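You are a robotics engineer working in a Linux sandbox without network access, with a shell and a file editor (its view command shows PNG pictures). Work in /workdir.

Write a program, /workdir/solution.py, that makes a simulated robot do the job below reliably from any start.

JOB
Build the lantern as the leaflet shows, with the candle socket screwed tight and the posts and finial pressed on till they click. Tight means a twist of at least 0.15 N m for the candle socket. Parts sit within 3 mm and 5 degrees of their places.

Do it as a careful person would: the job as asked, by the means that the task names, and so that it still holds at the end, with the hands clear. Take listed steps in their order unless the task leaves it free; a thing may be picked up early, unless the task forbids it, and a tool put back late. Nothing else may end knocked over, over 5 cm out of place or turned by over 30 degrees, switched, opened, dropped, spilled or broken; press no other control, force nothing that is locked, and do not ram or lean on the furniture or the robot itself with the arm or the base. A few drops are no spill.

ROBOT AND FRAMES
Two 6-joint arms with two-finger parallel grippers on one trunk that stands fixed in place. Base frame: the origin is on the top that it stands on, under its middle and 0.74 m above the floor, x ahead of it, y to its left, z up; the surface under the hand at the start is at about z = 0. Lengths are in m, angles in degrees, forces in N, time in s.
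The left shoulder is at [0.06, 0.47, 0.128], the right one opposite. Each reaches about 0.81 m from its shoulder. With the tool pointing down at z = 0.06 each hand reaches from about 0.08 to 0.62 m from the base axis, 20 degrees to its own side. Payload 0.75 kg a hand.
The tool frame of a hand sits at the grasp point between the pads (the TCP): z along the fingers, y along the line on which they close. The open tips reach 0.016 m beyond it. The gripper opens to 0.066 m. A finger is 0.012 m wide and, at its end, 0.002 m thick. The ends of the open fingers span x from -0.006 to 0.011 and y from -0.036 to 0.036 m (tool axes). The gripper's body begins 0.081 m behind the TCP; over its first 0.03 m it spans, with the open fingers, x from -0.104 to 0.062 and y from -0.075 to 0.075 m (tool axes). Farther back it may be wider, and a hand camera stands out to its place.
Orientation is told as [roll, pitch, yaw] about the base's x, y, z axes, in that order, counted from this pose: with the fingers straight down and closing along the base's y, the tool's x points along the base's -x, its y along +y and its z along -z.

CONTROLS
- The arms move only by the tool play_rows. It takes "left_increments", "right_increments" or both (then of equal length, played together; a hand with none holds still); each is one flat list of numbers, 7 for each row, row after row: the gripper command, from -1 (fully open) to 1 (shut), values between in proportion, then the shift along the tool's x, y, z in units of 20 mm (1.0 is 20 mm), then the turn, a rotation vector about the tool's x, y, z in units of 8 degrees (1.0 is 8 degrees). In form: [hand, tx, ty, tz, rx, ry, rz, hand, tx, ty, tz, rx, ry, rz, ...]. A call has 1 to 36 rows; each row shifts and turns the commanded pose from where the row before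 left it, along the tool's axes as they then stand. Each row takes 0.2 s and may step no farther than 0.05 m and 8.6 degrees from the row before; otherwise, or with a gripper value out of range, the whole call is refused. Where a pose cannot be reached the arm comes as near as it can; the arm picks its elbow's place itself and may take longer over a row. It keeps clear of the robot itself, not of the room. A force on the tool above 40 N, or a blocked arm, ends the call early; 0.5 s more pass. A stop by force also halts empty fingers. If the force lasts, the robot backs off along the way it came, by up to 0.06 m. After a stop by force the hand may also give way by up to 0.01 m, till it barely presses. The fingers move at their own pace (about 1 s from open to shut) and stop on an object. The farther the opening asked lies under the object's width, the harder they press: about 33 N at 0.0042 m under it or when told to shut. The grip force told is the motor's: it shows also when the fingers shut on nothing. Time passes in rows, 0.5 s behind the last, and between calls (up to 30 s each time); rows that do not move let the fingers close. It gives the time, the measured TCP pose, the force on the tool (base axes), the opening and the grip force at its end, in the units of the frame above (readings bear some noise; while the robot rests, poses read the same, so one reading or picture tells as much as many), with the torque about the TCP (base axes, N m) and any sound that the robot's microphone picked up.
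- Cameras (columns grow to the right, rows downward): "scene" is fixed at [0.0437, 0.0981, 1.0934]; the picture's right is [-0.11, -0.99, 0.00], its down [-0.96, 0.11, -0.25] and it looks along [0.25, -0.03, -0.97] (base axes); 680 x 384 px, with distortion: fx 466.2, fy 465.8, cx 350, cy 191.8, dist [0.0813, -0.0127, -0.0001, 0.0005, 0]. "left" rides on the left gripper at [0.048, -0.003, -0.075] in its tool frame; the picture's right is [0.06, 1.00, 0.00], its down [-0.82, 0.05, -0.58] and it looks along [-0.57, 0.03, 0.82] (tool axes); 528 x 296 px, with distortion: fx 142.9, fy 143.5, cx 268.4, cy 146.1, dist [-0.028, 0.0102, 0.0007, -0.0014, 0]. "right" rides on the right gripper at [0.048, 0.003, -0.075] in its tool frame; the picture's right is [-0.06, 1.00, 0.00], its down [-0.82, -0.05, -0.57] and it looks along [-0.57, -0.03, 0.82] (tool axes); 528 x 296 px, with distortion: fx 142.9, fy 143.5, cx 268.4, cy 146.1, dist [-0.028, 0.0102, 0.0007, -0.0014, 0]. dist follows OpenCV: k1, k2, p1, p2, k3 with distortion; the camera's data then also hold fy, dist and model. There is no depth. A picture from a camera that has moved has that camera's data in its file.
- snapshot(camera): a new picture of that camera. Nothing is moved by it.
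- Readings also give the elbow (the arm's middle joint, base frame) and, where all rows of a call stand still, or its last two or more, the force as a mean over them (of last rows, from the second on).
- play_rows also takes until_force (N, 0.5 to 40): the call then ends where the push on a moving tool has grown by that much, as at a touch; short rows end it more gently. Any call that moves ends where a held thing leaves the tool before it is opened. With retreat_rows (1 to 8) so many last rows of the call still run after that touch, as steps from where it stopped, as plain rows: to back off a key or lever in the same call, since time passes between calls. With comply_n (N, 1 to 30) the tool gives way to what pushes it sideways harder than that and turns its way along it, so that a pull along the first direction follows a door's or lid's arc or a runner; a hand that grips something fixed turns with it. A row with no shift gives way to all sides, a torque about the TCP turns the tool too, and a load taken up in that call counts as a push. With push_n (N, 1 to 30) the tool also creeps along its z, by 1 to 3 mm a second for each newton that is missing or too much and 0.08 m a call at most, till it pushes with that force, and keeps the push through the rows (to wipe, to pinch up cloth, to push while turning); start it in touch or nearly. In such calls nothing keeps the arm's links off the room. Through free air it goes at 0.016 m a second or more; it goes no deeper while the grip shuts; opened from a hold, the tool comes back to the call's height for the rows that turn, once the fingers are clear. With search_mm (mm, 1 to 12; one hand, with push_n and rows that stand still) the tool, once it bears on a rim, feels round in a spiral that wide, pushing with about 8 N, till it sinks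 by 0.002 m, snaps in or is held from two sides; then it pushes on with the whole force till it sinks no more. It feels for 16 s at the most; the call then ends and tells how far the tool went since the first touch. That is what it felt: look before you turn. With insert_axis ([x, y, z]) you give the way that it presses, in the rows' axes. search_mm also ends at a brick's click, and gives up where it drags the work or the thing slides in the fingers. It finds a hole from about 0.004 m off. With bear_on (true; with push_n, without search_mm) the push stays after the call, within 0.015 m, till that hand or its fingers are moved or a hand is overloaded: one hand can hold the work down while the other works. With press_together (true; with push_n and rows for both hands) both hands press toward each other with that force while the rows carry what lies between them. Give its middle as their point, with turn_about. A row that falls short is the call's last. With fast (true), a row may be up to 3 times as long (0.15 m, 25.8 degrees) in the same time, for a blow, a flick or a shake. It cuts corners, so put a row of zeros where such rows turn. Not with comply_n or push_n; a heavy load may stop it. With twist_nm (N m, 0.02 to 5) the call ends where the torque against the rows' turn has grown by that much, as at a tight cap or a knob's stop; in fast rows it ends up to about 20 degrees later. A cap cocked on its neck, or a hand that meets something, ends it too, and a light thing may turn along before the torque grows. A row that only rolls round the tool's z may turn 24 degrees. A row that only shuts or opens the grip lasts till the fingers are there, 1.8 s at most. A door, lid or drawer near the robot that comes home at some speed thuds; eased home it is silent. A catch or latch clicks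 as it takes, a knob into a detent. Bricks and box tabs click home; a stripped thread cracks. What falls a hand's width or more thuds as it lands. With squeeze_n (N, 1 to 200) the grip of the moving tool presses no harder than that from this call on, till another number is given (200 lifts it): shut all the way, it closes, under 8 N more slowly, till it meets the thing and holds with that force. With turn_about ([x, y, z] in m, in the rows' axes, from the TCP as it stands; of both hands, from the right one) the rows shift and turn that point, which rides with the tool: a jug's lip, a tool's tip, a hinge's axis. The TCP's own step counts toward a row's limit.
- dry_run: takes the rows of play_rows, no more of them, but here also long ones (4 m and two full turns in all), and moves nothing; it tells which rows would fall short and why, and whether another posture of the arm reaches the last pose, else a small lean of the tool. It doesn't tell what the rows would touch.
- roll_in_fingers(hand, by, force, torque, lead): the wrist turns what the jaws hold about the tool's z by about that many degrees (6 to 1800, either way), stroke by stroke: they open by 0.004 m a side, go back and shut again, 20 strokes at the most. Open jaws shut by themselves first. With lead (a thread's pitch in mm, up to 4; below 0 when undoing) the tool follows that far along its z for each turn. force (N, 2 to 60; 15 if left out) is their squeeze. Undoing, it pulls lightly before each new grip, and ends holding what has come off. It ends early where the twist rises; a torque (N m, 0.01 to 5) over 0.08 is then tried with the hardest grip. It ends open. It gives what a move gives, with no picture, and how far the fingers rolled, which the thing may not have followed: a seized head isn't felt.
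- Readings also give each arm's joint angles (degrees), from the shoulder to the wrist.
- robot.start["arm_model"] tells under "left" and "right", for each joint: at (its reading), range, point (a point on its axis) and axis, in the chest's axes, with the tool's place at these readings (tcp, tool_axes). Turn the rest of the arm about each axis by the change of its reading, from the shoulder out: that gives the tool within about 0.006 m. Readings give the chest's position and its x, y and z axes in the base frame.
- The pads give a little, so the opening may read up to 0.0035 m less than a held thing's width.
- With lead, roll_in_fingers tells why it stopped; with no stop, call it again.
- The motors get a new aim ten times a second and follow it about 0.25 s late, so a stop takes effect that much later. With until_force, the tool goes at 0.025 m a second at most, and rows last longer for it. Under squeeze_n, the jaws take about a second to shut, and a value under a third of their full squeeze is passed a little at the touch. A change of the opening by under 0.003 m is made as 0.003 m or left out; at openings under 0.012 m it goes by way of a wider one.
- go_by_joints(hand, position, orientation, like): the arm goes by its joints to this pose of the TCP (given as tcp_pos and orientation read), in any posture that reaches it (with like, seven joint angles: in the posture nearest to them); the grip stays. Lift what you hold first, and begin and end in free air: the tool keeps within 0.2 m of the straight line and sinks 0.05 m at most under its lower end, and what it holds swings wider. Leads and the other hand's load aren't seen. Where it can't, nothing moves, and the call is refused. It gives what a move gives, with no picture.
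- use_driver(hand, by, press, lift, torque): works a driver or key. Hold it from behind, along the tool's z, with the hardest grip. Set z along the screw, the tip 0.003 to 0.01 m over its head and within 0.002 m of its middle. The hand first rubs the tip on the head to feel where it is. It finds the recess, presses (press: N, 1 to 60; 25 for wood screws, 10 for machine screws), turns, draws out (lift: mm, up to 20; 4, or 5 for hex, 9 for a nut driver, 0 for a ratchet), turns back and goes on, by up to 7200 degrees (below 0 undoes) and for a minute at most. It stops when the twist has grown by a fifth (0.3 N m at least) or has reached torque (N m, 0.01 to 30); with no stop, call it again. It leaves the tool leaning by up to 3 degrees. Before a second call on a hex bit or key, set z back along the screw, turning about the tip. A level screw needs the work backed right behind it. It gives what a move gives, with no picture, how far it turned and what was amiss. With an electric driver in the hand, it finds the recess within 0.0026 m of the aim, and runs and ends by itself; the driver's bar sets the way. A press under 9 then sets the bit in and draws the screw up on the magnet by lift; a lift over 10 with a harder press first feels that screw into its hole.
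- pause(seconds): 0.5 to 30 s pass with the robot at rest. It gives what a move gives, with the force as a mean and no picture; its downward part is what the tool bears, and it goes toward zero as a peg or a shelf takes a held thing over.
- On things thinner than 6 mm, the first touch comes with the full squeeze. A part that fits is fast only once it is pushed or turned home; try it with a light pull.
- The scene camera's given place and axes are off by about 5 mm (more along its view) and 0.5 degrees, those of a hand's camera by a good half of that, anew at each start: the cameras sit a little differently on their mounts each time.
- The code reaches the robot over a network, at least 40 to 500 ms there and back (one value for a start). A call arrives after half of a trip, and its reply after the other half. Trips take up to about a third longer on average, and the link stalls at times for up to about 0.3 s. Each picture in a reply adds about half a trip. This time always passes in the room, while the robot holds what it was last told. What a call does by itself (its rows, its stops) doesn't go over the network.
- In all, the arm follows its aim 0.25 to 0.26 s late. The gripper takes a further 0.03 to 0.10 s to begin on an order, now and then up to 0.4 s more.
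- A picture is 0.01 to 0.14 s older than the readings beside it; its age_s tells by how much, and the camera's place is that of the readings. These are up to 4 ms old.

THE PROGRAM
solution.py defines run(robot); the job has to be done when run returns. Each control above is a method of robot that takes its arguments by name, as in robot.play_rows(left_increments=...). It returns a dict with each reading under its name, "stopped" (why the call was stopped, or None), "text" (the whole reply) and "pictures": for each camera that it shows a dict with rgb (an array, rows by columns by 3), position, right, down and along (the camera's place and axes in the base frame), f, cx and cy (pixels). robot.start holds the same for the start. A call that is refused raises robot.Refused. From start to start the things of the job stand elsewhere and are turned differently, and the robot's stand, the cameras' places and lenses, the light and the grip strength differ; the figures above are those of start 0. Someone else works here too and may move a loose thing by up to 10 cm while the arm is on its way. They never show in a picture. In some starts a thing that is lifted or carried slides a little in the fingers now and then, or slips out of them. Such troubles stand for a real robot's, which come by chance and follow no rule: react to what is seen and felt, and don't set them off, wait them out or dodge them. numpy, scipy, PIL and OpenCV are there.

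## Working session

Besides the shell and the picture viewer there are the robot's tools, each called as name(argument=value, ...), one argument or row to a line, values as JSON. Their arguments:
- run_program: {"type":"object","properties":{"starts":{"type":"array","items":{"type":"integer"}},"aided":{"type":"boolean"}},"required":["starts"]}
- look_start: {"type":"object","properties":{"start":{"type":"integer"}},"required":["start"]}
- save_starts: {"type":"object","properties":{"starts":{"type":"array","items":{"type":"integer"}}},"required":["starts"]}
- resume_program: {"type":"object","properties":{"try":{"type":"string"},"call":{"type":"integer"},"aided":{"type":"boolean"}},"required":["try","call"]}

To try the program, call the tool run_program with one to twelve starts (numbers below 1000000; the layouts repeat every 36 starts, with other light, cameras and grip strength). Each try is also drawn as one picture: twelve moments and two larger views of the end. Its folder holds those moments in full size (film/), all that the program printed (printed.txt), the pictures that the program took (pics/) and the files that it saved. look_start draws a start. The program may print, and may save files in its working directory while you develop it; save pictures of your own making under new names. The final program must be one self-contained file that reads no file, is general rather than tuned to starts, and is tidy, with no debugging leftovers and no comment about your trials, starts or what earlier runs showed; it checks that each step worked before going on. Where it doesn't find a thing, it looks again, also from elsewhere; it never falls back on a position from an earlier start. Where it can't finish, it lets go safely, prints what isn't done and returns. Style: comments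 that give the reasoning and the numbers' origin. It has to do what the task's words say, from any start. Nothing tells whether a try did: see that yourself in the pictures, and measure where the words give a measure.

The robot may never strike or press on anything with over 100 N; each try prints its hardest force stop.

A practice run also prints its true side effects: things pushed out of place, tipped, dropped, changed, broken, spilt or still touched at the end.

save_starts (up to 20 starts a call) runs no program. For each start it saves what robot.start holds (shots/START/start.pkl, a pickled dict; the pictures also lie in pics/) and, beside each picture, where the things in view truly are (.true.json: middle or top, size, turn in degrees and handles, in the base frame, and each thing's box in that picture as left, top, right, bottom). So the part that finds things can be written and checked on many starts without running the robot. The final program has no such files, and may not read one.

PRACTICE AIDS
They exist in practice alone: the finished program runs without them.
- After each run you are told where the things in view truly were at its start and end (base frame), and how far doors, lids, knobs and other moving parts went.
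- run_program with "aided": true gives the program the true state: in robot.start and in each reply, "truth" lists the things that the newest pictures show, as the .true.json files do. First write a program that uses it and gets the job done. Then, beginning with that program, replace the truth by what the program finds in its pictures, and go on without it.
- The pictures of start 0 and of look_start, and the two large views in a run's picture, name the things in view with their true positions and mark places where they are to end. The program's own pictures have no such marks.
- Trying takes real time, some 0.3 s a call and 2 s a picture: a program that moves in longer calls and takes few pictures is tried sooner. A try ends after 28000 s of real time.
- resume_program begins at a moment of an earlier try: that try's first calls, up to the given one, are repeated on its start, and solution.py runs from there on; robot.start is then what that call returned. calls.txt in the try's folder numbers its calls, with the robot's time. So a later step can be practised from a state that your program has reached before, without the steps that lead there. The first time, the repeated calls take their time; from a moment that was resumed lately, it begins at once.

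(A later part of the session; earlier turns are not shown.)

```bash
cd /workdir; cat src/60_find.py; cat src/dev.py
```

```text
# ---------------------------------------------------------------------------------- finding things

TABLE = np.array([(-0.06, -0.58), (0.60, 0.72)])    # corners of the top, as far as the arms work on it
BACK = np.array([(0.38, -0.12), (0.60, 0.28)])      # the part of it, along the wall, where the leaflet can stand
FURNITURE = 4       # mm by which the shapes of the leaflet and the shelves may be wrong
MOVED = 0.12        # how far from its place a thing is looked for first: it may be moved by 10 cm


def area_round(point, reach):
    return np.clip(point[:2] + reach * np.array([[-1], [1]]), *TABLE)


class Search:
    """Looks for a body, with all that rides on it, in one picture."""

    def __init__(self, world, picture, body):
        self.world, self.picture, self.body = world, picture, body
        self.family = world.family(body)
        # Pixels that show other known things, or lie on the picture's border, are covered.
        camera = world.camera(picture.camera)[0]
        columns, rows = np.meshgrid(*(np.arange(1, size, 3) for size in picture.size))
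        rays = picture.rays(np.c_[columns.ravel(), rows.ravel()]) @ camera[:3, :3].T
        self.others = world.scene(without=[member for member, _ in self.family] + world.lost())
        mask = np.isfinite(first_hits(self.others, camera[:3, 3], rays)[0]).reshape(rows.shape)
        mask[[0, -1]], mask[:, [0, -1]] = True, True
        mask = cv2.resize(mask.astype(np.uint8), tuple(picture.size), interpolation=cv2.INTER_NEAREST)
        self.covered = cv2.dilate(mask, np.ones((5, 5), np.uint8))
        # Most of the rest of the top is bare, which gives the table's colour in this light.
        tint, top = picture.tints(0.8), picture.pixels(carry(inverse(camera), grid(TABLE, 0.01)))[None]
        bare = sample(tint, top)[sample(self.covered, top, cv2.INTER_NEAREST) == 0]
        self.tint = tint - np.median(bare if len(bare) else tint.reshape(-1, 3), axis=0).astype(np.float32)

    def judge(self, frame, shifts):
        """The best few (likeness, pose) among a pose's shifts. A few edges weed out most of them."""
        camera = self.world.camera(self.picture.camera)[0]
        edges = Edges(self.picture, camera, [(member.shape, local) for member, local in self.family], frame, [], -120)
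        if np.sum(~edges.crease) < 10:
            return []
        edges.keep(self.world.random.permutation(len(edges)))
        for count, kept in ((16, 80), (120, 3)):
            some = copy.copy(edges)
            some.keep(slice(count))
            pixels = self.picture.pixels(some.seen + (shifts @ camera[:3, :3])[:, None])
            score = some.likeness(self.tint, self.covered, pixels, 1.6)
            best = np.argsort(-score)[:kept]
            shifts, score = shifts[best], score[best]
        return [(value, pose(shift) @ frame) for value, shift in zip(score, shifts)]

    def merit(self, share):
        """How well the body matches where it is, from 0 to 1, given the share of its edges that fit."""
        return share * sum(score for score, _ in self.judge(self.body.local, np.zeros((1, 3))))

    def scan(self, area, rest, period):
        """Slides the outline over an area of the table in all its turns; the best places come first.
        It is drawn anew for each tile, as it changes with the angle of view."""
        eye, radius = self.world.camera(self.picture.camera)[0][:3, 3], self.body.shape.radius
        tile = min(0.22 if self.picture.camera == "scene" else 0.1, (area[1] - area[0]).max())
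        found = []
        for centre in grid(area, tile):
            pixel = np.linalg.norm(centre - eye) / self.picture.focal[0]
            shifts = grid(np.array([[-1, -1], [1, 1]]) * tile / 2, max(min(1.8 * pixel, radius / 7), 1.5 * MM))
            # From one turn to the next, the rim moves by some 6 px.
            for towards in np.arange(0, period + 1e-6, np.clip(6 * pixel / radius, 7 * DEG, 30 * DEG)):
                found += self.judge(pose(centre, turn(2, towards)) @ rest, shifts)
        return [frame for score, frame in sorted(found, key=lambda entry: -entry[0]) if score > 0.07]

    def candidates(self, area, rest, period, refuted):
        """The best few places that differ from each other and from refuted ones, and are not taken up."""
        def among(frame, others, distance, angle):
            return any(np.less(miss(frame, other), (distance, angle)).all() for other in others)

        chosen, middle = [], self.body.shape.corners.mean(axis=0, keepdims=True)
        for frame in self.scan(area, rest, period):
            if (len(chosen) < 8 and not among(frame, chosen, 12 * MM, 20 * DEG) and not among(frame, refuted, 25 * MM, 50 * DEG)
                    and (self.body.large or gaps_to(self.others, carry(frame, middle), 0.01)[0] > -5 * MM)):
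                chosen.append(frame)
        return chosen

    def place(self, area, rests, merit, refuted=(), least=MATCH):
        """Fits the body at the best places in turn and leaves it at the best of them, if enough of its
        edges match there and the match has some merit (1 is perfect). Returns that merit, or 0. The first
        way to rest is the likely one; unlike ones have more look-alikes than cases, and count half."""
        world, body = self.world, self.body
        before = best = world.save()
        merit /= 2 if body.large else 1     # more of a large thing is hidden, and little resembles it
        for frames in [self.candidates(area, *rest, refuted) for rest in rests]:
            for frame in frames:
                odds = 1 if abs(frame[2, 2] - rests[0][0][2, 2]) < 0.4 else 0.5
                world.restore(before)
                world.spot(body, frame, doubt(6, 0.05, np.clip(0.4 / body.shape.radius, 4, 15), 0.3), self.picture.camera)
                share = world.observe(self.picture, body, whole=True, least=least) or 0
                value = odds * self.merit(share)
                if share >= least and value > merit:
                    best, merit = world.save(), value
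        world.restore(best)
        return 0 if best is before else merit

    def furnish(self, turns):
        """Finds furniture, which is plain and partly out of view, by its colour: it stands where its face
        covers most pixels of that colour, and fewest lie just outside. Its edges then tell the rest."""
        world, body, (spots, on) = self.world, self.body, self.body.shape.spots
        own, table = (np.exp(-np.square((self.tint - MEANS[kind]) / SPREADS[kind]).sum(axis=2) / 6)
                      for kind in (body.shape.materials[0], 0))
        votes = ((2 * own / (own + table + 0.05) - 1) * (self.covered == 0)).astype(np.float32)
        camera, shifts, found = world.camera("scene")[0], grid(BACK, 0.008), []
        for _, frame in turned(np.eye(4), turns):
            points = carry(inverse(camera) @ frame @ body.rests[0][0], spots)
            score = sample(votes, self.picture.pixels(points + (shifts @ camera[:3, :3])[:, None])) @ np.where(on, 1, -1)
            found.append((score.max() / on.sum(), pose(shifts[score.argmax()]) @ frame @ body.rests[0][0]))
        score, frame = max(found, key=lambda entry: entry[0])
        if score < 0.05:
            raise Trouble(f"the {body.name} cannot be made out")
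        world.spot(body, frame, doubt(5, 0.05, 2, 0.05) if len(turns) > 1 else doubt(12, 0.05, 0.1, 0.05), "scene")
        world.observe(self.picture, body, least=0.3)


class Eyes:
    """Takes the pictures, and moves idle hands to where they see what is wanted."""

    def __init__(self, world, arms, things):
        self.world, self.arms = world, arms
        self.things = things        # what stands on the table at first, large things before small
        self.confirmed = {}         # what a hand has seen from close by, with the merit of its best view
        self.upset = set()          # what may have fallen over
        self.fingers = world.add("fingers", None)
        for hand in HANDS:
            self.see_fingers(Picture(hand, arms.robot.start["pictures"][hand]))
        self.blank = world.save()

    def snapshot(self, camera):
        picture = Picture(camera, self.arms.call("snapshot", camera=camera)["pictures"][camera])
        if camera in HANDS:
            self.world.read_joints(camera, solve(camera, picture.given @ inverse(self.world.seat[camera])))
        return picture

    def see_fingers(self, picture):
        world, hand = self.world, picture.camera
        self.fingers.shape = finger_shape(world.width[hand])
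        world.put(self.fingers, np.eye(4), doubt(0.25, 0.15, 0.15), hand)
        world.observe(picture, self.fingers, arms=[OTHER[hand]])
        self.fingers.local = None

    def look(self, hands, *bodies, anew=None):
        """Takes pictures and learns from the bodies in them; tells how well each one matched. Any of
        them may have crept a little since it was last seen. A hand sees its own pane edge-on, to no use."""
        world, pictures, shares = self.world, [self.snapshot(hand) for hand in hands], {}
        for body in dict.fromkeys(bodies):
            if body is None or not body.known or body.fast:
                continue
            world.loosen(body, 0.3 * body.give)
            shares[body] = world.track([each for each in pictures if not (body.flat and body.parent == each.camera)], body)
            if miss(world.pose(body), world.camera(hands[0])[0])[0] > 0.36:
                continue
            if body.parent is None and not body.large:
                shares[body] = self.scrutinise(pictures[0], body, shares[body], body is anew)
            elif seen(shares[body]):
                self.confirmed.setdefault(body, 0)
        return shares

    def scrutinise(self, picture, body, share, anew):
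        """The few edges of a small thing may match by chance, so its colours have to agree as well. From
        afar its two ends are easily mixed up, so it may be searched for anew round its place; a new
        pose then has to beat the best view so far of the old one. Returns the share that matched."""
        search = Search(self.world, picture, body)
        merit = max(search.merit(share), self.confirmed.get(body, 0)) if seen(share) else 0
        if anew and search.place(area_round(body.local[:3, 3], 0.045), self.rests_near(body), max(merit + 0.05, 0.2)):
            share = self.world.observe(picture, body)
            merit = search.merit(share or 0)
        if merit > 0.2:
            self.confirmed[body] = merit
        return share

    def standing(self, large=False):
        return [body for body in self.things if body.known and body.parent is None and (body.large or not large)]

    def peer(self, marks, hands=HANDS, across=None, rises=(35, 50, 65)):
        """Takes the free hand that does it best to look at some points; tells which, if either can."""
        world = self.world
        views = [(*lookout(world, hand, marks, across=across, rises=rises), hand) for hand in hands if not world.load(hand)]
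        for _, tool, hand in sorted(views, key=lambda view: view[0]):
            if tool is not None:
                with contextlib.suppress(NoWay):
                    self.arms.park(OTHER[hand])
                    self.arms.opening[hand] = OPEN
                    self.arms.visit(hand, tool)
                    return hand
        return None

    def marks(self, body):
        return load_balls(body.shape, self.world.pose(body))[:, :3]

    def confirm(self, body, camera=None):
        """Has a hand check a thing's place from close by, each time across the last hand's view."""
        self.confirmed.pop(body, None)
        for _ in range(2):
            across = heading(self.world.pose(camera)[:3, 1]) + np.pi / 2 if camera in HANDS else None
            camera = self.peer(self.marks(body), across=across)
            if camera:
                self.look([camera], *self.standing(large=True), body.root, body, *self.standing(), anew=body)
            if body in self.confirmed:
                return True
        return False

    def rests_near(self, body):
        """A large thing with its load looks different from each side; it is taken to have been
        turned by less than 45 degrees. A small one rests as it did, unless it may have fallen over."""
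        rests = body.rests
        if body.known and body.parent is None and body.large:
            return [(pose(axes=turn(2, -45 * DEG) @ body.local[:3, :3]), 90 * DEG)]
        if body.known:
            rests = sorted(rests, key=lambda rest: abs(rest[0][2, 2] - self.world.pose(body)[2, 2]))
        return rests if body in self.upset or body.parent else rests[:1]

    def views(self, near):
        """Cameras with the areas to search in their pictures: from above first, then with the hands
        all over the table, beginning near a point and with what is hidden from above."""
        def remote(spot):
            cell = grid(area_round(spot, 0.1), 0.025)
            cell = cell[gaps_to(things, cell + 0.01 * UP, 0.02) > 0.015] + 0.02 * UP
            return np.linalg.norm(spot[:2] - near[:2]) - 0.015 * len(cell) * hidden(things, eye, cell)

        for area in (area_round(near, MOVED), TABLE):
            for hand in HANDS:
                self.arms.park(hand)
            yield "scene", area
        things, eye = self.world.scene(without=self.world.lost()), self.world.camera("scene")[0][:3, 3]
        for spot in sorted(grid(TABLE, 0.19), key=remote):
            hand = self.peer(grid(area_round(spot, 0.06), 0.06), rises=(50, 65, 80))
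            if hand:
                self.look([hand], *self.standing(large=True))
                yield hand, area_round(spot, 0.13)

    def lose(self, body, area):
        """Forgets where a thing is. Until it is found, the arms keep above all of an area."""
        height = max(carry(local, member.shape.corners)[:, 2].max() for member, local in self.world.family(body))
        body.haze = Shape().fills((area[1] - area[0]) / 2 / MM, 0, height / MM, at=area.mean(axis=0) / MM)
        body.local = None

    def find(self, body):
        """Makes sure of a thing's place, or else searches for it until a hand confirms a new one. Nothing
        resembles a large thing, so for that a clear match is enough."""
        world, refuted, last = self.world, [], (body.parent, body.local)
        near, rests, area = np.append(TABLE.mean(axis=0), 0), self.rests_near(body), TABLE
        if body.known:
            world.loosen(body, 3 * body.give)
            near = world.pose(body)[:3, 3]
            area = area_round(near, MOVED + body.shape.radius)
            if self.confirm(body):
                return
        self.lose(body, area)
        try:
            for camera, region in self.views(near) if rests else ():
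                merit = Search(world, self.snapshot(camera), body).place(region, rests, 0.15, refuted)
                if merit:
                    if self.confirm(body, camera) or (body.large and merit > 0.3):
                        return
                    refuted.append(body.local)
                    self.lose(body, area)
            raise Trouble(f"the {body.name} is nowhere to be seen")
        except Trouble:
            body.parent, body.local = last
            self.upset.add(body)
            raise

    def overlook(self, leaflet, shelves):
        """Searches one picture from above for everything."""
        world, picture = self.world, self.snapshot("scene")
        Search(world, picture, leaflet).furnish(np.arange(-16, 17, 4) * DEG)
        Search(world, picture, shelves).furnish([0])
        for body in self.things:
            Search(world, picture, body).place(TABLE, body.rests[:1], 0.15)

    def survey(self, base, leaflet, shelves):
        """Finds everything, and calibrates both arms on the base, whose square shows it best. A false
        match may have spoilt an earlier survey, so nothing of that is kept."""
        self.world.restore(self.blank)
        self.confirmed.clear()
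        for body in self.things:
            self.lose(body, TABLE)
        for hand in HANDS:
            self.arms.park(hand)
        self.overlook(leaflet, shelves)
        if not base.known:
            self.find(base)
        for hand, (across, rise) in itertools.product(HANDS, ((0, 55), (90, 40), (45, 70))):
            if self.peer(self.marks(base), [hand], across * DEG, (rise, rise + 12)):
                if not seen(self.look([hand], *self.standing(large=True))[base]):
                    self.find(base)
        for body in self.things:
            if body not in self.confirmed:
                self.find(body)

    def check_table(self):
        """Looks from above whether one of the large things has been moved, as the arms might run into it."""
        world, picture = self.world, self.snapshot("scene")
        for body in self.standing(large=True):
            share = world.track([picture], body, whole=True)
            if share is not None and share < MATCH:
                Search(world, picture, body).place(area_round(body.local[:3, 3], MOVED), self.rests_near(body), 0.2, least=0.65)
# ======== DEV HOOKS ========
import pickle, os, time, json, builtins, traceback
SHORT={'lantern base':'base','drip dish':'dish','lantern candle':'candle','candle socket':'socket','roof finial':'finial','tin roof':'roof','top frame':'frame','post holder':'holder','pane holder':'rack','grooved post':'post'}
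DEV=dict(n=0,k=0,truth=None,t=0,known={})
np.set_printoptions(linewidth=200,suppress=True,precision=1)
INRUN='/runs/' in os.getcwd()
def print(*a,**k):
    k.pop('flush',None)
    if INRUN:
        with open('log.txt','a') as f: builtins.print(*a,file=f,**k)
    else: builtins.print(*a,**k)
def note(*a):
    print(*a)
    if INRUN:
        with open('notes.txt','a') as f: builtins.print('t%.0f #%d k%d'%(DEV['t'],DEV['n'],DEV['k']),*a,file=f)
class Spy:
    def __init__(s,robot): s.r=robot;s.start=robot.start;s.Refused=robot.Refused
    def __getattr__(s,name):
        def f(**k):
            DEV['n']+=1
            r=getattr(s.r,name)(**k)
            if 'truth' in r: DEV['truth']=r['truth']
            if name!='snapshot':
                DEV['t']=r['time']
                h=k.get('hand') or ('left' if 'left_increments' in k else 'right')
                o={a:(np.round(b,2).tolist() if isinstance(b,list) else b) for a,b in k.items() if 'incre' not in a and a!='hand'}
                extra={a:b for a,b in r.items() if not any(t in a for t in('tcp_pos','orientation','force','torque','width','joint','elbow','chest','text','time','truth','pictures','stopped','stops so'))}
                line='  #%d t%.0f %s r%d %s F%s w%.1f %s %s'%(DEV['n'],r['time'],h[0],len(k.get(h+'_increments',[]))//7,o or '',np.round(r.get(h+'_mean force',r[h+'_contact_force'])).astype(int),r[h+'_width']*1e3,(r['stopped'] or '').split(';')[0].replace('stopped in ','').replace('the ',''),extra or '')
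                if 'twist_nm' in k: line+=' Mz %.2f'%r[h+'_ft_torque'][2]
                hard=(r['stopped'] and not ('asked' in r['stopped'])) or extra.keys()-{'heard'} or (r.get('heard') and 'snap' not in str(r.get('heard')))
                (note if hard else print)(line)
                with open('texts.txt','a') as t: t.write('#%d %s\n%s\n'%(DEV['n'],name,r['text']))
            return r
        return f
def state_of(job):
    w=job.world;nm=lambda p:p if p is None or isinstance(p,str) else '@'+p.name
    return dict(state=w.state.copy(),spread=w.spread.copy(),bodies={k:(nm(b.parent),b.local,b.fast) for k,b in w.bodies.items()},joints=dict(w.joints),width=dict(w.width),
      arms={k:dict(getattr(job.arms,k)) for k in('aim','opening')},n=DEV['n'],k=DEV['k'],sides=job.sides,confirmed={b.name:v for b,v in job.eyes.confirmed.items()})
def restore(job,S):
    w=job.world;w.state,w.spread=S['state'].copy(),S['spread'].copy();w.joints.update(S['joints']);w.width.update(S['width'])
    for k,(p,l,f) in S['bodies'].items(): b=w.bodies[k];b.parent=w.bodies[p[1:]] if p and p[0]=='@' else p;b.local=l;b.fast=f
    for k,v in S['arms'].items(): getattr(job.arms,k).update(v)
    job.sides=S['sides'];job.eyes.confirmed={w.bodies[k]:S['confirmed'][k] if isinstance(S['confirmed'],dict) else 0 for k in S['confirmed']}
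    DEV['n'],DEV['k']=S['n'],S['k']
def wrap(cls,name):
    def deco(g):
        f=getattr(cls,name);setattr(cls,name,lambda self,*a,**k:g(f,self,*a,**k))
    return deco
def twist_txt(a,b): return '[%.1f %.1f %.1f]mm [%.1f %.1f %.1f]d'%(*(a[:3,3]-b[:3,3])/MM,*spin_of(a[:3,:3]@b[:3,:3].T)/DEG)
lean=lambda T:int(round(np.arccos(np.clip(-T[2,2],-1,1))/DEG*(1 if T[2,0]<=1e-6 else -1)))
def truths():
    T=DEV['truth'] or [];return list(T.values()) if isinstance(T,dict) else T
def short_of(t): return SHORT.get(t['name'],t['name'])
MID=dict(base=26,dish=6,socket=19.5,candle=30.5,post=63.5,frame=6.5,roof=39.5,finial=17,holder=12,rack=17)
def centre(w,b): return carry(w.pose(b),[0,0,MID.get(b.name.split()[0],64)*MM])
def truth_of(w,b):
    c=[t for t in truths() if short_of(t)==b.name.rstrip(' 1234')]
    return min(c,key=lambda t:np.linalg.norm(t['centre']-centre(w,b))) if c else None
def err_txt(job,b):
    w=job.world
    if not b.known or not job.base.known: return ''
    t=truth_of(w,b)
    if t is None: return ''
    if b.name!='base':
        e=centre(w,b)-t['centre'];B=DEV['known'].get('base')
        if B is not None and np.linalg.norm(B-t['centre'])<.4: e=e-(centre(w,job.base)-B)
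    else: DEV['known']['base']=np.array(t['centre']);e=centre(w,b)-t['centre']
    return 'E[%.1f %.1f %.1f]'%tuple(e/MM)
if INRUN:
  @wrap(Eyes,'snapshot')
  def _(f,self,camera):
    data=self.arms.call('snapshot',camera=camera)
    if data.get('heard') or DEV['k']==0: note('snapshot keys',list(data),data.get('heard'),data['text'][-200:] if DEV['k'] else '')
    picture=Picture(camera,data['pictures'][camera])
    if camera in HANDS: self.world.read_joints(camera,solve(camera,picture.given@inverse(self.world.seat[camera])))
    DEV['k']+=1;os.makedirs('looks',exist_ok=True)
    pickle.dump((camera,data['pictures'][camera],state_of(DEV['job']),data.get('truth')),open('looks/%03d.pkl'%DEV['k'],'wb'))
    for t in truths():
        n=short_of(t)
        if n in('base','holder','rack'):
            old=DEV['known'].get(n+'_');DEV['known'][n+'_']=(np.array(t['centre']),t['yaw'])
            if old and (np.linalg.norm(old[0]-t['centre'])>.0035 or abs(old[1]-t['yaw'])>2.5): note('   TRUE MOVE',n,(t['centre']-old[0])/MM,t['yaw']-old[1])
    return picture
  @wrap(Eyes,'look')
  def _(f,self,camera,*bodies,**k):
    w=self.world;before={b:(b.local.copy()) for b in bodies if b is not None and b.local is not None}
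    r=f(self,camera,*bodies,**k)
    print('  look%d %s'%(DEV['k'],camera[0]),' '.join('%s:%.2f(%.1f %.1fd)%s'%(b.name.replace(' pane','').replace(' ',''),v,miss(before[b],b.local)[0]/MM,miss(before[b],b.local)[1]/DEG,err_txt(DEV['job'],b)) for b,v in r.items() if b in before and v is not None and b.local is not None))
    pickle.dump(state_of(DEV['job']),open('looks/%03d_after.pkl'%DEV['k'],'wb'))
    return r
  @wrap(Search,'place')
  def _(f,self,area,*a,**k):
    t=time.process_time();r=f(self,area,*a,**k);b=self.body;T=truth_of(self.world,b) if r else None
    e=np.linalg.norm((centre(self.world,b)-T['centre'])[:2])/MM if T else -1
    (note if (e>32 and r) or (r and DEV.get('step') and self.picture.camera=='scene') else print)('  search',b.name,self.picture.camera,'k%d'%DEV['k'],r,'m%.2f'%(self.merit(1) if r else 0),'err %.0f'%e,'%.0fs'%(time.process_time()-t))
    return r
  @wrap(Eyes,'find')
  def _(f,self,body): print(' FIND',body.name);return f(self,body)
  for _n in('travel','slide'):
    @wrap(Arms,_n)
    def _(f,self,hand,tool,*a,**k):
        n0=DEV['n'];r=f(self,hand,tool,*a,**k)
        if DEV['n']>n0: print('     err',twist_txt(self.world.pose(hand),tool))
        return r
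  @wrap(Arms,'sink')
  def _(f,self,*a):
    r=f(self,*a);(note if r>5.5*MM else print)('   short %.1f'%(r/MM));return r
  @wrap(Job,'take')
  def _(f,self,part,how,plan):
    print('TAKE',part.name,plan.hand,'lean',lean(self.world.pose(part)@plan.grip),'cost %.1f'%plan.cost);return f(self,part,how,plan)
  @wrap(Job,'set_down')
  def _(f,self,part,how,carrier,place):
    (print if carrier else note)('SET',part.name,'on',carrier and carrier.name,'lean',lean(self.world.pose(carrier)@place@inverse(part.local)));return f(self,part,how,carrier,place)
  @wrap(Job,'astray')
  def _(f,self,part,carrier,place):
    r=f(self,part,carrier,place)
    if r!=DEV.get('ast') and (DEV.get('ast') is None or abs(r-DEV['ast'])>1e-5): print('   astray %.1f'%(r/MM),twist_txt(self.world.pose(part),self.world.pose(carrier)@place)) if r<.05 else 0
    DEV['ast']=r;return r
  @wrap(Job,'sweep')
  def _(f,self): r=f(self);print('SWEEP',r[0],r[2]/DEG);return r
  @wrap(Job,'recover')
  def _(f,self,trouble,regrip): note('TROUBLE',trouble,'regrip' if regrip else '');return f(self,trouble,regrip)
  def run(robot):
    robot=Spy(robot);first=0;me=os.getcwd().split('start')[-1].split('_')[0]
    R=json.load(open('/workdir/resume.json')) if os.path.exists('/workdir/resume.json') and robot.start['time']>0 else None
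    if R: robot.start=pickle.load(open('/workdir/runs/%s/start.pkl'%R[0],'rb'))
    job=DEV['job']=Job(robot)
    if R: restore(job,pickle.load(open('/workdir/runs/%s/cp_%d.pkl'%tuple(R),'rb')));first=R[1]+1
    pickle.dump(dict(robot.start),open('start.pkl','wb'))
    try:
      for i,(name,step) in list(enumerate(job.steps()))[first:]:
        DEV['step']=i
        if not job.attempt(step): note('GAVE UP',name);builtins.print('GAVE UP',name);break
        pickle.dump(state_of(job),open('cp_%d.pkl'%i,'wb'));note('== %d'%i,name,'cpu %.0f'%time.process_time())
        if os.path.exists('/workdir/STOP'): break
      job.finish()
    except Exception: note('CRASH',traceback.format_exc());builtins.print('CRASH')
    job.eyes.snapshot('scene')
```

```bash
cd /workdir; sed -n 150,531p src/30_vision.py
```

```text
    def score(self, tint, pixels, side):
        full = np.where(self.signed, 1.0, np.where(self.crease, 0.3, 0.7)) * self.worth()
        return np.clip(self.response(tint, pixels, side), -0.3, 1) @ full / full.sum()

    def likeness(self, tint, covered, pixels, side):
        """A score for a search far and wide, for which both sides of an edge must also have their
        materials' colours. The tint is taken against the table's; covered pixels count as a miss."""
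        merit = np.clip(self.response(tint, pixels, side), 0, 1)
        for sign, material in zip((1, -1), self.between.T):
            # The blur mixes about a quarter of the other side in.
            spread = np.hypot(SPREADS[material], 0.25 * (MEANS[self.between[:, 0]] - MEANS[self.between[:, 1]]))
            off = (sample(tint, pixels + sign * side * self.normal) - MEANS[material]) / spread
            shade = SHADE / spread * (material == 0)[:, None]
            explained = np.maximum((off * shade).sum(axis=2), 0) ** 2 / (1 + np.square(shade).sum(axis=1))
            merit *= np.clip(1.5 - (np.square(off).sum(axis=2) - explained) / 10, 0, 1)
        counts = np.where(self.crease, 0.3, 1)
        return (merit * (sample(covered, pixels, cv2.INTER_NEAREST) == 0)) @ counts / counts.sum()

    def measure(self, reach):
        """Offset in px of each edge along its normal, to a fraction of a pixel, and the trust in it."""
        offsets = np.arange(-reach - 0.75, reach + 0.76, 0.25)
        line = self.pixel + offsets[:, None, None] * self.normal
        across = 0.7 * self.normal[:, ::-1] * (1, -1)
        light = sum(sample(self.picture.light, line + k * across, cv2.INTER_CUBIC) for k in (-1, 0, 1)) / 3
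        slope = np.linalg.norm(light[4:] - light[:-4], axis=2)
        levels = 255 * np.maximum(light, 0) ** (1 / 2.2)
        contrast = np.linalg.norm(levels[5:-1] - levels[1:-5], axis=2)
        peak = (slope[1:-1] >= slope[:-2]) & (slope[1:-1] > slope[2:])
        offsets = offsets[3:-3]
        trust = np.clip(self.response(self.picture.tint, line[3:-3], self.SIDE) / 0.6, 0, 1) * peak
        trust *= np.clip(contrast / 8, 0, 1)        # the grain alone makes slopes of 2 to 4 levels
        best = (trust * np.sqrt(contrast) * np.exp(-(offsets[:, None] / reach) ** 2)).argmax(axis=0)
        each = np.arange(len(self))
        before, top, after = (slope[best + k, each] for k in range(3))
        fine = 0.125 * (before - after) / np.minimum(before - 2 * top + after, -1e-9)
        return offsets[best] + np.clip(fine, -0.2, 0.2), trust[best, each]


# ---------------------------------------------------------------------------------- what is where

# Between flat pads a part can slide along them and swivel, but hardly anything else.
SLIDING = np.array([1 * MM, 0.1 * MM, 1 * MM, 0.1 * DEG, 1.0 * DEG, 0.1 * DEG])
MATCH = 0.55        # the share of its edges that must match for a thing to count as seen


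def seen(share):
    return share is not None and share >= MATCH


class Body:
    """A thing with a pose relative to its parent: the table (None), a hand, or another body."""

    def __init__(self, name, shape, block, rests, turned=False, slender=False, wobble=0.15, rough=0):
        self.name, self.shape, self.block = name, shape, block
        self.rests = rests      # the poses in which it can lie, each with the turn after which it repeats
        self.turned = turned    # whether it is round where it is gripped
        self.slender = slender  # whether the hand that holds it sees it end-on
        self.wobble = wobble    # how far, in degrees, it can rock between the pads
        self.rough = rough      # how far, in mm, it may differ from its shape with all that is on it
        self.parent, self.local = None, None        # no pose until it is found
        self.haze = Shape()     # the room to keep out of until then
        self.fast = False       # whether it has become one with its parent

    @property
    def known(self):
        return self.local is not None and (not isinstance(self.parent, Body) or self.parent.known)

    @property
    def large(self):
        return self.shape.radius > 0.07 and not self.slender

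    @property
    def flat(self):
        return self.slender and np.ptp(self.shape.corners, axis=0).min() < 5 * MM

    @property
    def root(self):
        return self.parent.root if isinstance(self.parent, Body) else self

    @property
    def give(self):
        """The ways in which it can move unseen, each by about a millimetre."""
        if self.parent in HANDS:
            return SLIDING + self.wobble * DEG * np.array([0, 0, 0, 1, 0, 1])
        if self.slender and self.parent and not self.parent.rough:
            return doubt(0.3, 0.1, 0.2, 1)      # in the lantern's grooves
        return doubt(1, 1, 1) if self.parent else doubt(1, 0, 0.1 / self.shape.radius, 0)


class World:
    """A Kalman filter over the poses of the things and the errors of arms and cameras."""
    # Joint offsets that turn the hand by the told 2 to 6 degrees; the wrist's are the largest.
    OFFSET = np.array([1.0, 0.8, 0.8, 2.2, 1.5, 2.2]) * DEG
    # Each arm as a whole also stands a few millimetres off its told place.
    FOOT = np.array([4 * MM, 3 * MM, 2 * MM, 0.25 * DEG, 0.25 * DEG, 0.05 * DEG])
    # What fixed offsets do not explain (sag and play); it is forgotten as the arm moves on.
    PLAY = np.array([0.7 * MM] * 3 + [0.2 * DEG] * 3)
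    MOUNT = np.array([3 * MM] * 3 + [0.3 * DEG] * 3)
    SCENE = np.array([5 * MM, 5 * MM, 10 * MM] + [0.5 * DEG] * 3)

    def __init__(self, start):
        self.state, self.spread = np.zeros(0), np.zeros((0, 0))
        self.bodies = {}
        self.random = np.random.default_rng(0)
        self.offset, self.foot, self.play, self.mount, self.seat, self.joints, self.width = ({} for _ in range(7))
        for hand in HANDS:
            self.offset[hand], self.foot[hand] = self.grow(self.OFFSET), self.grow(self.FOOT)
            self.play[hand], self.mount[hand] = self.grow(self.PLAY), self.grow(self.MOUNT)
            self.seat[hand] = inverse(read_pose(start, hand)) @ Picture(hand, start["pictures"][hand]).given
            self.joints[hand] = solve(hand, read_pose(start, hand))
            self.width[hand] = start[hand + "_width"]
        self.mount["scene"], self.slack = self.grow(self.SCENE), self.grow(np.zeros(6))
        self.seat["scene"] = Picture("scene", start["pictures"]["scene"]).given
        self.stand, self.limbs = stand_shape(), limb_shapes()
        self.barred = {hand: [] for hand in HANDS}      # joints to which an arm would not go

    def grow(self, sigma):
        count = len(self.state)
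        self.state, self.spread = np.pad(self.state, (0, 6)), np.pad(self.spread, (0, 6))
        self.spread[count:, count:] = np.diag(np.square(sigma))
        return slice(count, count + 6)

    def add(self, name, shape, *rests, **traits):
        self.bodies[name] = Body(name, shape, self.grow(np.zeros(6)), rests, **traits)
        return self.bodies[name]

    def save(self):
        return self.state.copy(), self.spread.copy(), [(body, body.parent, body.local) for body in self.bodies.values()]

    def restore(self, saved):
        self.state, self.spread = saved[0].copy(), saved[1].copy()
        for body, parent, local in saved[2]:
            body.parent, body.local = parent, local

    def put(self, body, local, sigma, parent=None):
        """Starts a body's pose afresh."""
        body.local, body.parent = local, parent
        self.spread[body.block], self.spread[:, body.block] = 0, 0
        self.loosen(body, sigma)

    def spot(self, body, frame, sigma, camera):
        """Starts a body's pose afresh, on the table where a camera shows it. If that camera is off,
        the body is off with it."""
        self.put(body, frame, sigma)
        camera = self.camera(camera)
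        slopes, ray = self.relative((frame, 0), camera)[:3], frame[:3, 3] - camera[0][:3, 3]
        change = np.eye(len(self.state))
        change[body.block][:3] -= slopes - np.outer(ray / ray[2], slopes[2])
        self.spread = change @ self.spread @ change.T

    def loosen(self, body, sigma):
        """Allows for a shift and a turn, in the parent's axes; what a hand holds turns about the grip."""
        root = (lever(body.local[:3, 3]) if body.parent in HANDS else np.eye(6)) * sigma
        self.spread[body.block, body.block] += root @ root.T

    def read_joints(self, hand, joints):
        kept = np.exp(-np.abs(joints - self.joints[hand]).sum() / (40 * DEG))
        self.joints[hand], block = joints, self.play[hand]
        self.state[block] *= kept
        self.spread[block] *= kept
        self.spread[:, block] *= kept
        self.spread[block, block] += np.diag(self.PLAY**2) * (1 - kept**2)

    def footing(self, hand):
        return nudged(pose(SHOULDER[hand]), self.state[self.foot[hand]]) @ pose(-SHOULDER[hand])

    def locate(self, thing):
        """True pose of a body, a hand's tool or the table, and how it twists with the state."""
        slopes = np.zeros((6, len(self.state)))
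        if thing is None:
            return np.eye(4), slopes
        if thing in HANDS:
            joints = self.joints[thing] + self.state[self.offset[thing]]
            tool = self.footing(thing) @ forward(thing, joints)
            slopes[:, self.offset[thing]], slopes[:, self.play[thing]] = jacobian(thing, joints), np.eye(6)
            slopes[:, self.foot[thing]] = lever(tool[:3, 3] - SHOULDER[thing])
            return nudged(tool, self.state[self.play[thing]]), slopes
        return self.riding(thing.parent, thing.local, thing.block)

    def riding(self, parent, local, block):
        carrier, slopes = self.locate(parent)
        frame = carrier @ local
        slopes = lever(frame[:3, 3] - carrier[:3, 3]) @ slopes
        slopes[:, block] += both(carrier[:3, :3])
        return frame, slopes

    def camera(self, name):
        block = self.mount[name]
        return self.riding(name if name in HANDS else None, nudged(self.seat[name], self.state[block]), block)

    def pose(self, thing):
        return self.locate(thing)[0]

    def relative(self, thing, other):
        """Slopes of one (pose, slopes) pair's twist against another's, in the base frame's axes."""
        return thing[1] - lever(thing[0][:3, 3] - other[0][:3, 3]) @ other[1]

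    def hand_over(self, body, parent, sigma):
        """Gives a body a new parent where it now is; sigma is how far it may shift as that happens."""
        own, carrier = self.locate(body), self.locate(parent)
        change = np.eye(len(self.state))
        change[body.block] = both(carrier[0][:3, :3].T) @ self.relative(own, carrier)
        self.spread = change @ self.spread @ change.T
        body.local, body.parent = inverse(carrier[0]) @ own[0], parent
        self.loosen(body, sigma)

    def clasp(self, body, hand, grip):
        """Gives a body to the hand that has shut on it. The pads centre it and square it to
        themselves, to within its wobble; along them it stays where it was seen to be."""
        before, meant = inverse(self.pose(hand)) @ self.pose(body), inverse(grip)
        rolled = np.zeros(6)
        if body.turned:
            meant = meant @ pose(axes=turn(2, spin_of(meant[:3, :3].T @ before[:3, :3])[2]))
            rolled[3:] = meant[:3, 2] * 1.5 * DEG
        off = before @ inverse(meant)
        self.put(body, pose(off[:3, 3] * (1, 0, 1), turn(1, spin_of(off[:3, :3])[1])) @ meant, np.zeros(6), hand)
        self.loosen(body, body.give)
        rolled = lever(body.local[:3, 3]) @ rolled
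        self.spread[body.block, body.block] += np.outer(rolled, rolled)

    def correct(self, change):
        self.state += change
        for body in self.bodies.values():
            if body.local is not None:
                body.local = nudged(body.local, change[body.block])

    def joints_for(self, hand, tool):
        """The joint readings at which the tool truly has this pose."""
        play, tool = self.state[self.play[hand]], np.array(tool)
        tool[..., :3, :3] = spin(-play[3:]) @ tool[..., :3, :3]
        tool[..., :3, 3] -= play[:3]
        return solve(hand, inverse(self.footing(hand)) @ tool) - self.state[self.offset[hand]]

    def bars(self, hand, joints):
        """Which of some rows of joints lie near those to which the arm would not go."""
        return (np.abs(joints[..., None, :] - np.reshape(self.barred[hand], (-1, 6))).max(axis=-1) < 12 * DEG).any(axis=-1)

    def links(self, hand, joints):
        return self.footing(hand) @ links(hand, joints + self.state[self.offset[hand]])

    def arm(self, hand, joints):
        """An arm's parts as (shape, pose) pairs."""
        return list(zip((*self.limbs, hand_shape(round(self.width[hand], 3))), self.links(hand, joints)))

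    def load(self, hand):
        return next((body for body in self.bodies.values() if body.parent == hand and body.local is not None), None)

    def lost(self):
        return [body for body in self.bodies.values() if not body.known]

    def family(self, body, local=np.eye(4)):
        """A body and all that rides on it, each with its pose on that body."""
        return [(body, local)] + [member for child in self.bodies.values() if child.parent is body and child.local is not None
                                  for member in self.family(child, local @ child.local)]

    def scene(self, arms=HANDS, without=()):
        """All that can hide or hinder something, as (shape, pose) pairs."""
        things = [(body.shape, self.pose(body)) if body.known else (body.haze, np.eye(4))
                  for body in self.bodies.values() if body not in without]
        for hand in arms:
            things += self.arm(hand, self.joints[hand])
        return things + [(self.stand, np.eye(4))]

    def search(self, edges, covariance):
        """The twist within the uncertainty at which the edges match best. Wide steps on a blurred
        picture come first, then ever finer ones round the best trials."""
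        values, vectors = np.linalg.eigh(covariance)
        root = vectors * np.sqrt(np.maximum(values, 0))
        motion = edges.motion @ root
        wander = np.sqrt(np.square(motion).sum(axis=(1, 2)).mean())
        if wander < 0.7:
            return np.zeros(6)
        best, scale = np.zeros((1, 6)), 1.3
        while True:
            count = int(np.clip(60 * wander**2, 300, 5000)) if len(best) == 1 else 500
            trials = best[np.arange(count) % len(best)] + scale * self.random.normal(size=(count, 6))
            trials = np.vstack([best, trials])
            coarse = scale * wander > 3
            tint = edges.picture.tints(1.2) if coarse else edges.picture.tint
            pixels = edges.pixel + np.einsum("nij,tj->tni", motion, trials)
            merit = edges.score(tint, pixels, 2.0 if coarse else edges.SIDE) - 0.008 * np.square(trials).sum(axis=1)
            best = trials[np.argsort(-merit)[:10]]
            scale *= 0.5
            if scale * wander < 0.3:
                return root @ best[0]

    def slacken(self, body, camera, rough):
        """Allows for what one view gets wrong. A camera that sees its own hand's load end-on errs by
        most of a millimetre on how that has slid, and by half a degree on how it has swivelled."""
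        root = np.diag(rough * doubt(1, 0.3, 0.5))
        if body.parent == camera and body.slender:
            root = both(self.pose(camera)[:3, :3]) @ lever(body.local[:3, 3]) * SLIDING * np.repeat((0.8, 0.4), 3)
        self.state[self.slack], self.spread[self.slack], self.spread[:, self.slack] = 0, 0, 0
        self.spread[self.slack, self.slack] = root @ root.T

    def observe(self, picture, body, whole=False, least=MATCH, arms=HANDS):
        """Fits a body's edges to a picture and, if they match, lets the filter learn from it. What
        is fast on it counts too, and with whole also what stands loose on it. Returns the share of
        edges that matched, or None if too little of the body is in view."""
        def view():
            camera, own = self.camera(picture.camera), self.locate(body)
            slopes = self.relative(own, camera)
            slopes[:, self.slack] = np.eye(6)
            return camera[0], nudged(own[0], self.state[self.slack]), slopes

        def visible(camera, frame):
            return Edges(picture, camera, [(member.shape, local) for member, local in parts], frame,
                         self.scene(arms, [member for member, _ in parts]))

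        rough = max(body.rough, whole)
        parts = [(member, local) for member, local in self.family(body) if member is body or member.fast or rough]
        self.slacken(body, picture.camera, rough)
        camera, frame, slopes = view()
        edges = visible(camera, frame)
        if np.sum(~edges.crease) < 10:
            return None
        saved = self.save()
        covariance = slopes @ self.spread @ slopes.T + 1e-13 * np.eye(6)
        edges.keep(self.random.permutation(len(edges))[:150])
        total = self.spread @ slopes.T @ np.linalg.solve(covariance, self.search(edges, covariance))
        self.correct(total)
        camera, frame, slopes = view()
        edges = visible(camera, frame)
        share = 0.0
        for reach in (2.5, 2.0, 1.5, 1.5) if np.sum(~edges.crease) >= 10 else ():
            offset, trust = edges.measure(reach)
            rows = np.einsum("ni,nij->nj", edges.normal, edges.motion)
            covariance = slopes @ self.spread @ slopes.T + 1e-13 * np.eye(6)
            # An edge point is good to 0.3 px and the shapes to 0.15 mm; 40 points count at most.
            trust = trust * np.where(edges.crease, 0.4, 1)
            worth = trust * edges.worth()
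            weight = worth / (0.3**2 + (0.15 * MM * picture.focal[0] / edges.seen[:, 2]) ** 2) / max(1, worth.sum() / 40)
            twist = np.zeros(6)
            for _ in range(4):
                robust = weight / (1 + ((offset - rows @ twist) / (0.25 * reach)) ** 2)
                information = rows.T @ (robust[:, None] * rows)
                pull = np.linalg.solve(np.eye(6) + information @ covariance,
                                       rows.T @ (robust * (offset + rows @ slopes @ total)))
                twist = covariance @ pull - slopes @ total
            change = self.spread @ slopes.T @ pull - total
            total = total + change
            self.correct(change)
            share = np.average((np.abs(offset - rows @ twist) < 0.8) & (trust > 0.35), weights=edges.worth() * ~edges.crease)
            camera, frame, slopes = view()
            edges.project(camera, frame)
        # A fit over 6 sigma from what was known is taken for a false match.
        if share < least or pull @ covariance @ pull > 36:
            self.restore(saved)
            return min(share, 0.99 * least)
        gain = self.spread @ slopes.T
        self.spread = self.spread - gain @ np.linalg.solve(np.eye(6) + information @ covariance, information) @ gain.T
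        self.spread = (self.spread + self.spread.T) / 2
        return share

    def track(self, pictures, body, whole=False):
        """Observes a body that may have jumped; what is held may also have slid or swivelled a long way.
        A wider search finds false matches more easily, so it only counts where it is clearly the
        better in all the pictures together. Returns the best share among them."""
        before = self.save()
        views = [(picture, self.observe(picture, body, whole)) for picture in pictures]
        pictures, shares = ([view[k] for view in views if view[1] is not None] for k in (0, 1))
        best, bar, leaps = self.save(), sum(shares) + 0.17, [(4, 0, 0.8)]
        if body.parent in HANDS:
            leaps += [(9, 0, 0.8)] + [(4, side * angle, 0.6) for angle in (10, 19, 28, 37) for side in (1, -1)]
        for (jump, swivel, good), order in itertools.product(leaps, [pictures, pictures[::-1]][:len(pictures)]):
            if min(shares) < good:
                self.restore(before)
                body.local = pose(axes=turn(1, swivel * DEG)) @ body.local
                self.loosen(body, jump * body.give)
                wider = [self.observe(picture, body, whole) or 0 for picture in order]
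                if sum(wider) > bar and max(wider) > 0.65:
                    best, bar, shares = self.save(), sum(wider), wider
        self.restore(best)
        return max(shares, default=None)


def read_pose(reply, hand):
    axes = Rotation.from_euler("xyz", reply[hand + "_orientation"], degrees=True).as_matrix()
    return pose(reply[hand + "_tcp_pos"], axes @ FINGERS_DOWN)
```

```bash
cd /workdir; cat src/50_plan.py
```

```text
# ---------------------------------------------------------------------------------- choosing grips

Plan = collections.namedtuple("Plan", "cost hand grip goal")
# grips: (cost, tool pose on the part); width: of the part between the pads; opening: of the fingers
# round it; squeeze in N; lift: what frees it from where it stands; stroke: its way into its place;
# others: handlings that only serve to get it out of a tight spot.
Handling = collections.namedtuple("Handling", "grips width opening squeeze lift stroke others")
ALL_ROUND = np.arange(24) * 15 * DEG
SQUARE = np.arange(4) * 90 * DEG
STANDOFF = 50 * MM      # how far over a grip the free travel ends: the fingers then clear every part
HOVER = 25 * MM         # and how far over the start of a stroke


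def pinches(point, depth, headings, leans, cost=0.0, middle=2.5):
    """Grips with the fingertips so many mm past a point. The fingers' middle lies 2.5 mm along the tool's x."""
    return [(cost, pose(np.array(point) * MM, tool_axes(towards, lean * DEG)) @ pose(np.array([-middle, 0, depth - 16]) * MM))
            for towards in headings for lean in leans]


def pane_grips():
    """On the top border, best in its middle, where the pane hangs straight."""
    return sum((pinches((along, 0, 119), 11, SQUARE[::2], range(-40, 71, 10), abs(along) / 40)
                for along in (0, 14, -14, 26, -26)), [])


def frame_grips():
    """Across a bar, as deep as the table allows."""
    grips = []
    for side, along, lean in itertools.product(SQUARE, (0, 18, -18), range(-35, 56, 10)):
        low = 2.2 + 5 * np.cos(lean * DEG) + 5 * abs(np.sin(lean * DEG))
        grips += [(cost, pose(axes=turn(2, side)) @ grip)
                  for cost, grip in pinches((along, 56, low), 5, SQUARE[::2], [lean], abs(along) / 30)]
    return grips


def handling(grips, width, spare, squeeze, lift, stroke, *others):
    return Handling(grips, width * MM, min((width + 2 * spare) * MM, OPEN), squeeze, lift * MM, stroke * MM, others)


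def by_the_ends(length):
    """For a lying part: this turns the hand by a right angle against a grip on its sides."""
    grips = [(1.0, pose(np.array([0, 0, length / 2]) * MM, turn(0, 90 * DEG)) @ grip)
             for _, grip in pinches((0, 0, 0), 6, SQUARE[::2], range(-60, 61, 10))]
    return handling([(cost, pose(axes=turn(2, side)) @ grip) for cost, grip in grips for side in SQUARE[1::2]],
                    length, 7, 15, 25, 0)


# Grips that lean by 45 degrees or so on a lying part lean as much the other way once it stands.
# Thin tin and wax get a light squeeze.
DISH = handling(pinches((0, 0, 11), 8.3, ALL_ROUND, (0, 12, -12, 24)), 53.5, 7, 6, 25, 17)
SOCKET = handling(pinches((0, 0, 29), 8, ALL_ROUND, range(-135, 136, 9)), 28.5, 7, 200, 30, 12, by_the_ends(38.5))
# Screwing turns the hand round its own axis, which has to be the socket's.
SCREWING = handling(pinches((0, 0, 30), 9, ALL_ROUND, [0], middle=0), 28.5, 7, 200, 0, 0)
CANDLE = handling(pinches((0, 0, 44), 11, ALL_ROUND, range(-90, 91, 10)), 20, 8, 15, 25, 20)
POST = handling(pinches((0, 0, 114), 14, SQUARE, range(-90, 91, 10)), 23, 6, 200, 30, 15)
PANE = handling(pane_grips(), 4, 7, 200, 40, 131)
FRAME = handling(frame_grips(), 32, 7, 200, 25, 12)
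ROOF = handling(pinches((0, 0, 60), 8, ALL_ROUND, range(-30, 61, 10)), 32, 7, 200, 25, 13)
FINIAL = handling(pinches((0, 0, 19.4), 8, ALL_ROUND, range(-90, 91, 6)), 28, 7, 200, 30, 12, by_the_ends(34))


def turned(frame, headings, cost=0.0):
    """Places that differ by a turn about the upright."""
    return [(cost, pose(frame[:3, 3], turn(2, towards) @ frame[:3, :3])) for towards in headings]


def strain(room, tools, heights, passing=()):
    """A cost for each tool pose, also raised by some heights: 0 where the joints and the gaps are
    roomy, growing as either gets tight, infinite where it cannot be done. Some more heights may be
    passed on the way in, and count only for their gaps."""
    _, first, back = np.unique(tools.reshape(-1, 16).round(4) + 0.0, axis=0, return_index=True, return_inverse=True)
    distinct = tools.reshape(-1, 4, 4)[first]
    joints = np.array([room.world.joints_for(room.hand, raised(distinct, height)) for height in heights])
    spare = joint_room(joints).min(axis=0)
    # The fingers must close about level, and the wrist must not have to swing over on the way up.
    spare[(np.abs(distinct[:, 2, 1]) > 0.4) | (np.abs(joints[-1] - joints[0]).max(axis=1) > 70 * DEG)] = -1
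    spare[room.world.bars(room.hand, joints).any(axis=0)] = -1
    gap = np.where(spare > -2 * DEG, 0.05, -1.0)
    for rows in [*joints, *(room.world.joints_for(room.hand, raised(distinct, height)) for height in passing)]:
        some = np.flatnonzero(gap > -2 * MM)
        if len(some):
            gap[some] = np.minimum(gap[some], room.clearance(rows[some]))
    cost = (np.maximum(1 - spare / (10 * DEG), 0) * 1.5 + np.maximum(-spare / DEG, 0) * 2
            + np.maximum(1 - gap / (15 * MM), 0) + np.maximum(1 - gap / (5 * MM), 0) * 4 + np.maximum(-gap / MM, 0) * 3
            + np.square(joints[0][:, [3, 5]] / (170 * DEG)).sum(axis=1) * 0.4)
    # A stretched arm is sluggish and turns each move's noise into a wide swing of elbow and wrist.
    cost += np.maximum((75 * DEG - joints[:, :, 2].min(axis=0)) / (25 * DEG), 0) ** 2
    return np.where(gap > -2 * MM, cost, np.inf)[back.ravel()].reshape(tools.shape[:-2])


def slant(tools):
    """Upright fingers see and press best. Leaning ones do better with the camera under them, and
    they lean sideways only where nothing else will do."""
    lean = np.arccos(np.clip(-tools[..., 2, 2], -1, 1)) / (40 * DEG)
    return lean**2 * np.where(tools[..., 2, 0] > 0, 0.75, 0.5) + 8 * np.abs(tools[..., 2, 1])


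def taking(world, hand, how, frames):
    """The cost of each grip on a part at each of some poses."""
    costs, grips = (np.array(column) for column in zip(*how.grips))
    tools = np.array(frames)[:, None] @ grips
    room = Room(world, hand, world.scene(()), arm_balls(how.opening, settled=True))
    return costs + slant(tools) + strain(room, tools, STANDOFF * np.array([0, 0.2, 0.5, 1]), [1.6 * STANDOFF])


def placing(world, hand, part, how, grips, goals):
    """The cost of each (cost, pose) goal with each grip."""
    costs, frames = (np.array(column) for column in zip(*goals))
    tools = frames[:, None] @ grips
    room = Room(world, hand, world.scene((), [part]), arm_balls(how.opening, settled=True))
    return costs[:, None] + slant(tools) + strain(room, tools, (0, how.stroke, max(how.stroke + HOVER, STANDOFF)))


def choose(world, part, how, goals, starts=None):
    """The hand, the grip and the goal's number that take a part to one of its goals with the least
    strain: one plan for each pose that it might start from, or for the one that it has."""
    starts = [world.pose(part)] if starts is None else starts
    plans = [Plan(np.inf, None, None, None)] * len(starts)
    for hand in HANDS:
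        first = taking(world, hand, how, starts)
        usable = np.flatnonzero(np.isfinite(first).any(axis=0))
        if len(usable):
            grips = np.array([how.grips[index][1] for index in usable])
            second = placing(world, hand, part, how, grips, goals)
            for start, costs in enumerate(first[:, usable] + second.min(axis=0)):
                best = costs.argmin()
                if costs[best] < plans[start].cost:
                    plans[start] = Plan(costs[best], hand, grips[best], second[:, best].argmin())
    return plans


def free_spots(world, part, count=8):
    """Spots of bare table, spread out, on which a part can be set down for a change of grip."""
    spots = grid(np.array([(0.1, -0.3), (0.46, 0.42)]), 0.02)
    gaps = gaps_to(world.scene((), [part]), spots + 0.01 * UP, 0.2)
    merit = np.minimum(gaps - part.shape.radius, 0.06) - 0.1 * np.linalg.norm(spots - (0.27, 0.05, 0), axis=1)
    merit[gaps < part.shape.radius + 0.015] = -np.inf
    chosen = []
    while len(chosen) < count and np.isfinite(merit.max()):
        chosen.append(spots[merit.argmax()])
        merit[np.linalg.norm(spots - chosen[-1], axis=1) < 0.07] = -np.inf
    return chosen


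def viewpoints(world, hand, point, ranges, rises):
    """Tool poses all round a point whose camera has it just past the fingertips, with their headings."""
    tools, headings = [], []
    for towards, distance, rise in itertools.product(ALL_ROUND, ranges, rises):
        axes = tool_axes(towards, (68 - rise) * DEG)
        sight = turn(2, towards) @ turn(1, rise * DEG)[:, 0]
        tools.append(pose(point - distance * sight - axes @ world.seat[hand][:3, 3], axes))
        headings.append(towards)
    return np.array(tools), np.array(headings)


def lookout(world, hand, marks, busy=(), across=None, ranges=(0.2, 0.25, 0.3), rises=(12, 25, 40)):
    """A pose from which a hand sees some points well, clear of the other arm where it is and at
    some poses to come; if a heading is given, it looks across that. Returns a cost and the pose."""
    other = OTHER[hand]
    worker = [world.arm(other, world.joints_for(other, tool)) for tool in busy]
    room = Room(world, hand, world.scene([other] if busy else []) + sum(worker, []), arm_balls(OPEN))
    middle = marks.mean(axis=0)
    tools, headings = viewpoints(world, hand, middle, ranges, rises)
    joints = world.joints_for(hand, tools)
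    cost = strain(room, tools, [0]) + np.linalg.norm(tools[:, :3, 3] - middle, axis=1) * 6
    cost += np.minimum(np.abs(joints - world.joints[hand]).sum(axis=1) / (120 * DEG), 0.6)
    if across is not None:
        cost += np.cos(headings - across) ** 2 * 1.5
    screens = world.scene([other] if busy else [])
    best = np.inf, None
    for index in np.argsort(cost)[:40]:
        if cost[index] >= best[0]:
            break
        eye = (tools[index] @ world.seat[hand])[:3, 3]
        total = cost[index] + 4 * (hidden(screens, eye, marks, 0.03) + max(1 - room.clearance(joints[index])[0] / 0.03, 0))
        if total < best[0]:
            best = total, tools[index]
    return best


# Where each part belongs, in the frame of what carries it.
DISH_PLACE = pose((0, 0, BASE_TOP))
SOCKET_START = pose((0, 0, BASE_TOP + 5 * MM))      # on the start of the thread
SOCKET_PLACE = pose((0, 0, BASE_TOP + 2 * MM))      # three turns of 1 mm farther down, on the dish
CANDLE_PLACE = pose((0, 0, 19 * MM))
POST_PLACES = [pose((POST_OFFSET * x, POST_OFFSET * y, BASE_TOP)) for x, y in CORNERS]
PANE_PLACES = [pose(axes=turn(2, side)) @ pose((POST_OFFSET, 0, BASE_TOP), turn(2, 90 * DEG)) for side in SQUARE]
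FRAME_PLACE = pose((0, 0, BASE_TOP + 130 * MM))
ROOF_PLACE = pose((0, 0, 0.8 * MM))
FINIAL_PLACE = pose((0, 0, 67.5 * MM))
# The leaflet's order of the panes, and their order round the lantern, anticlockwise from above.
PANES = ("green", "blue", "red", "yellow")
PANES_ROUND = ("red", "yellow", "blue", "green")
```

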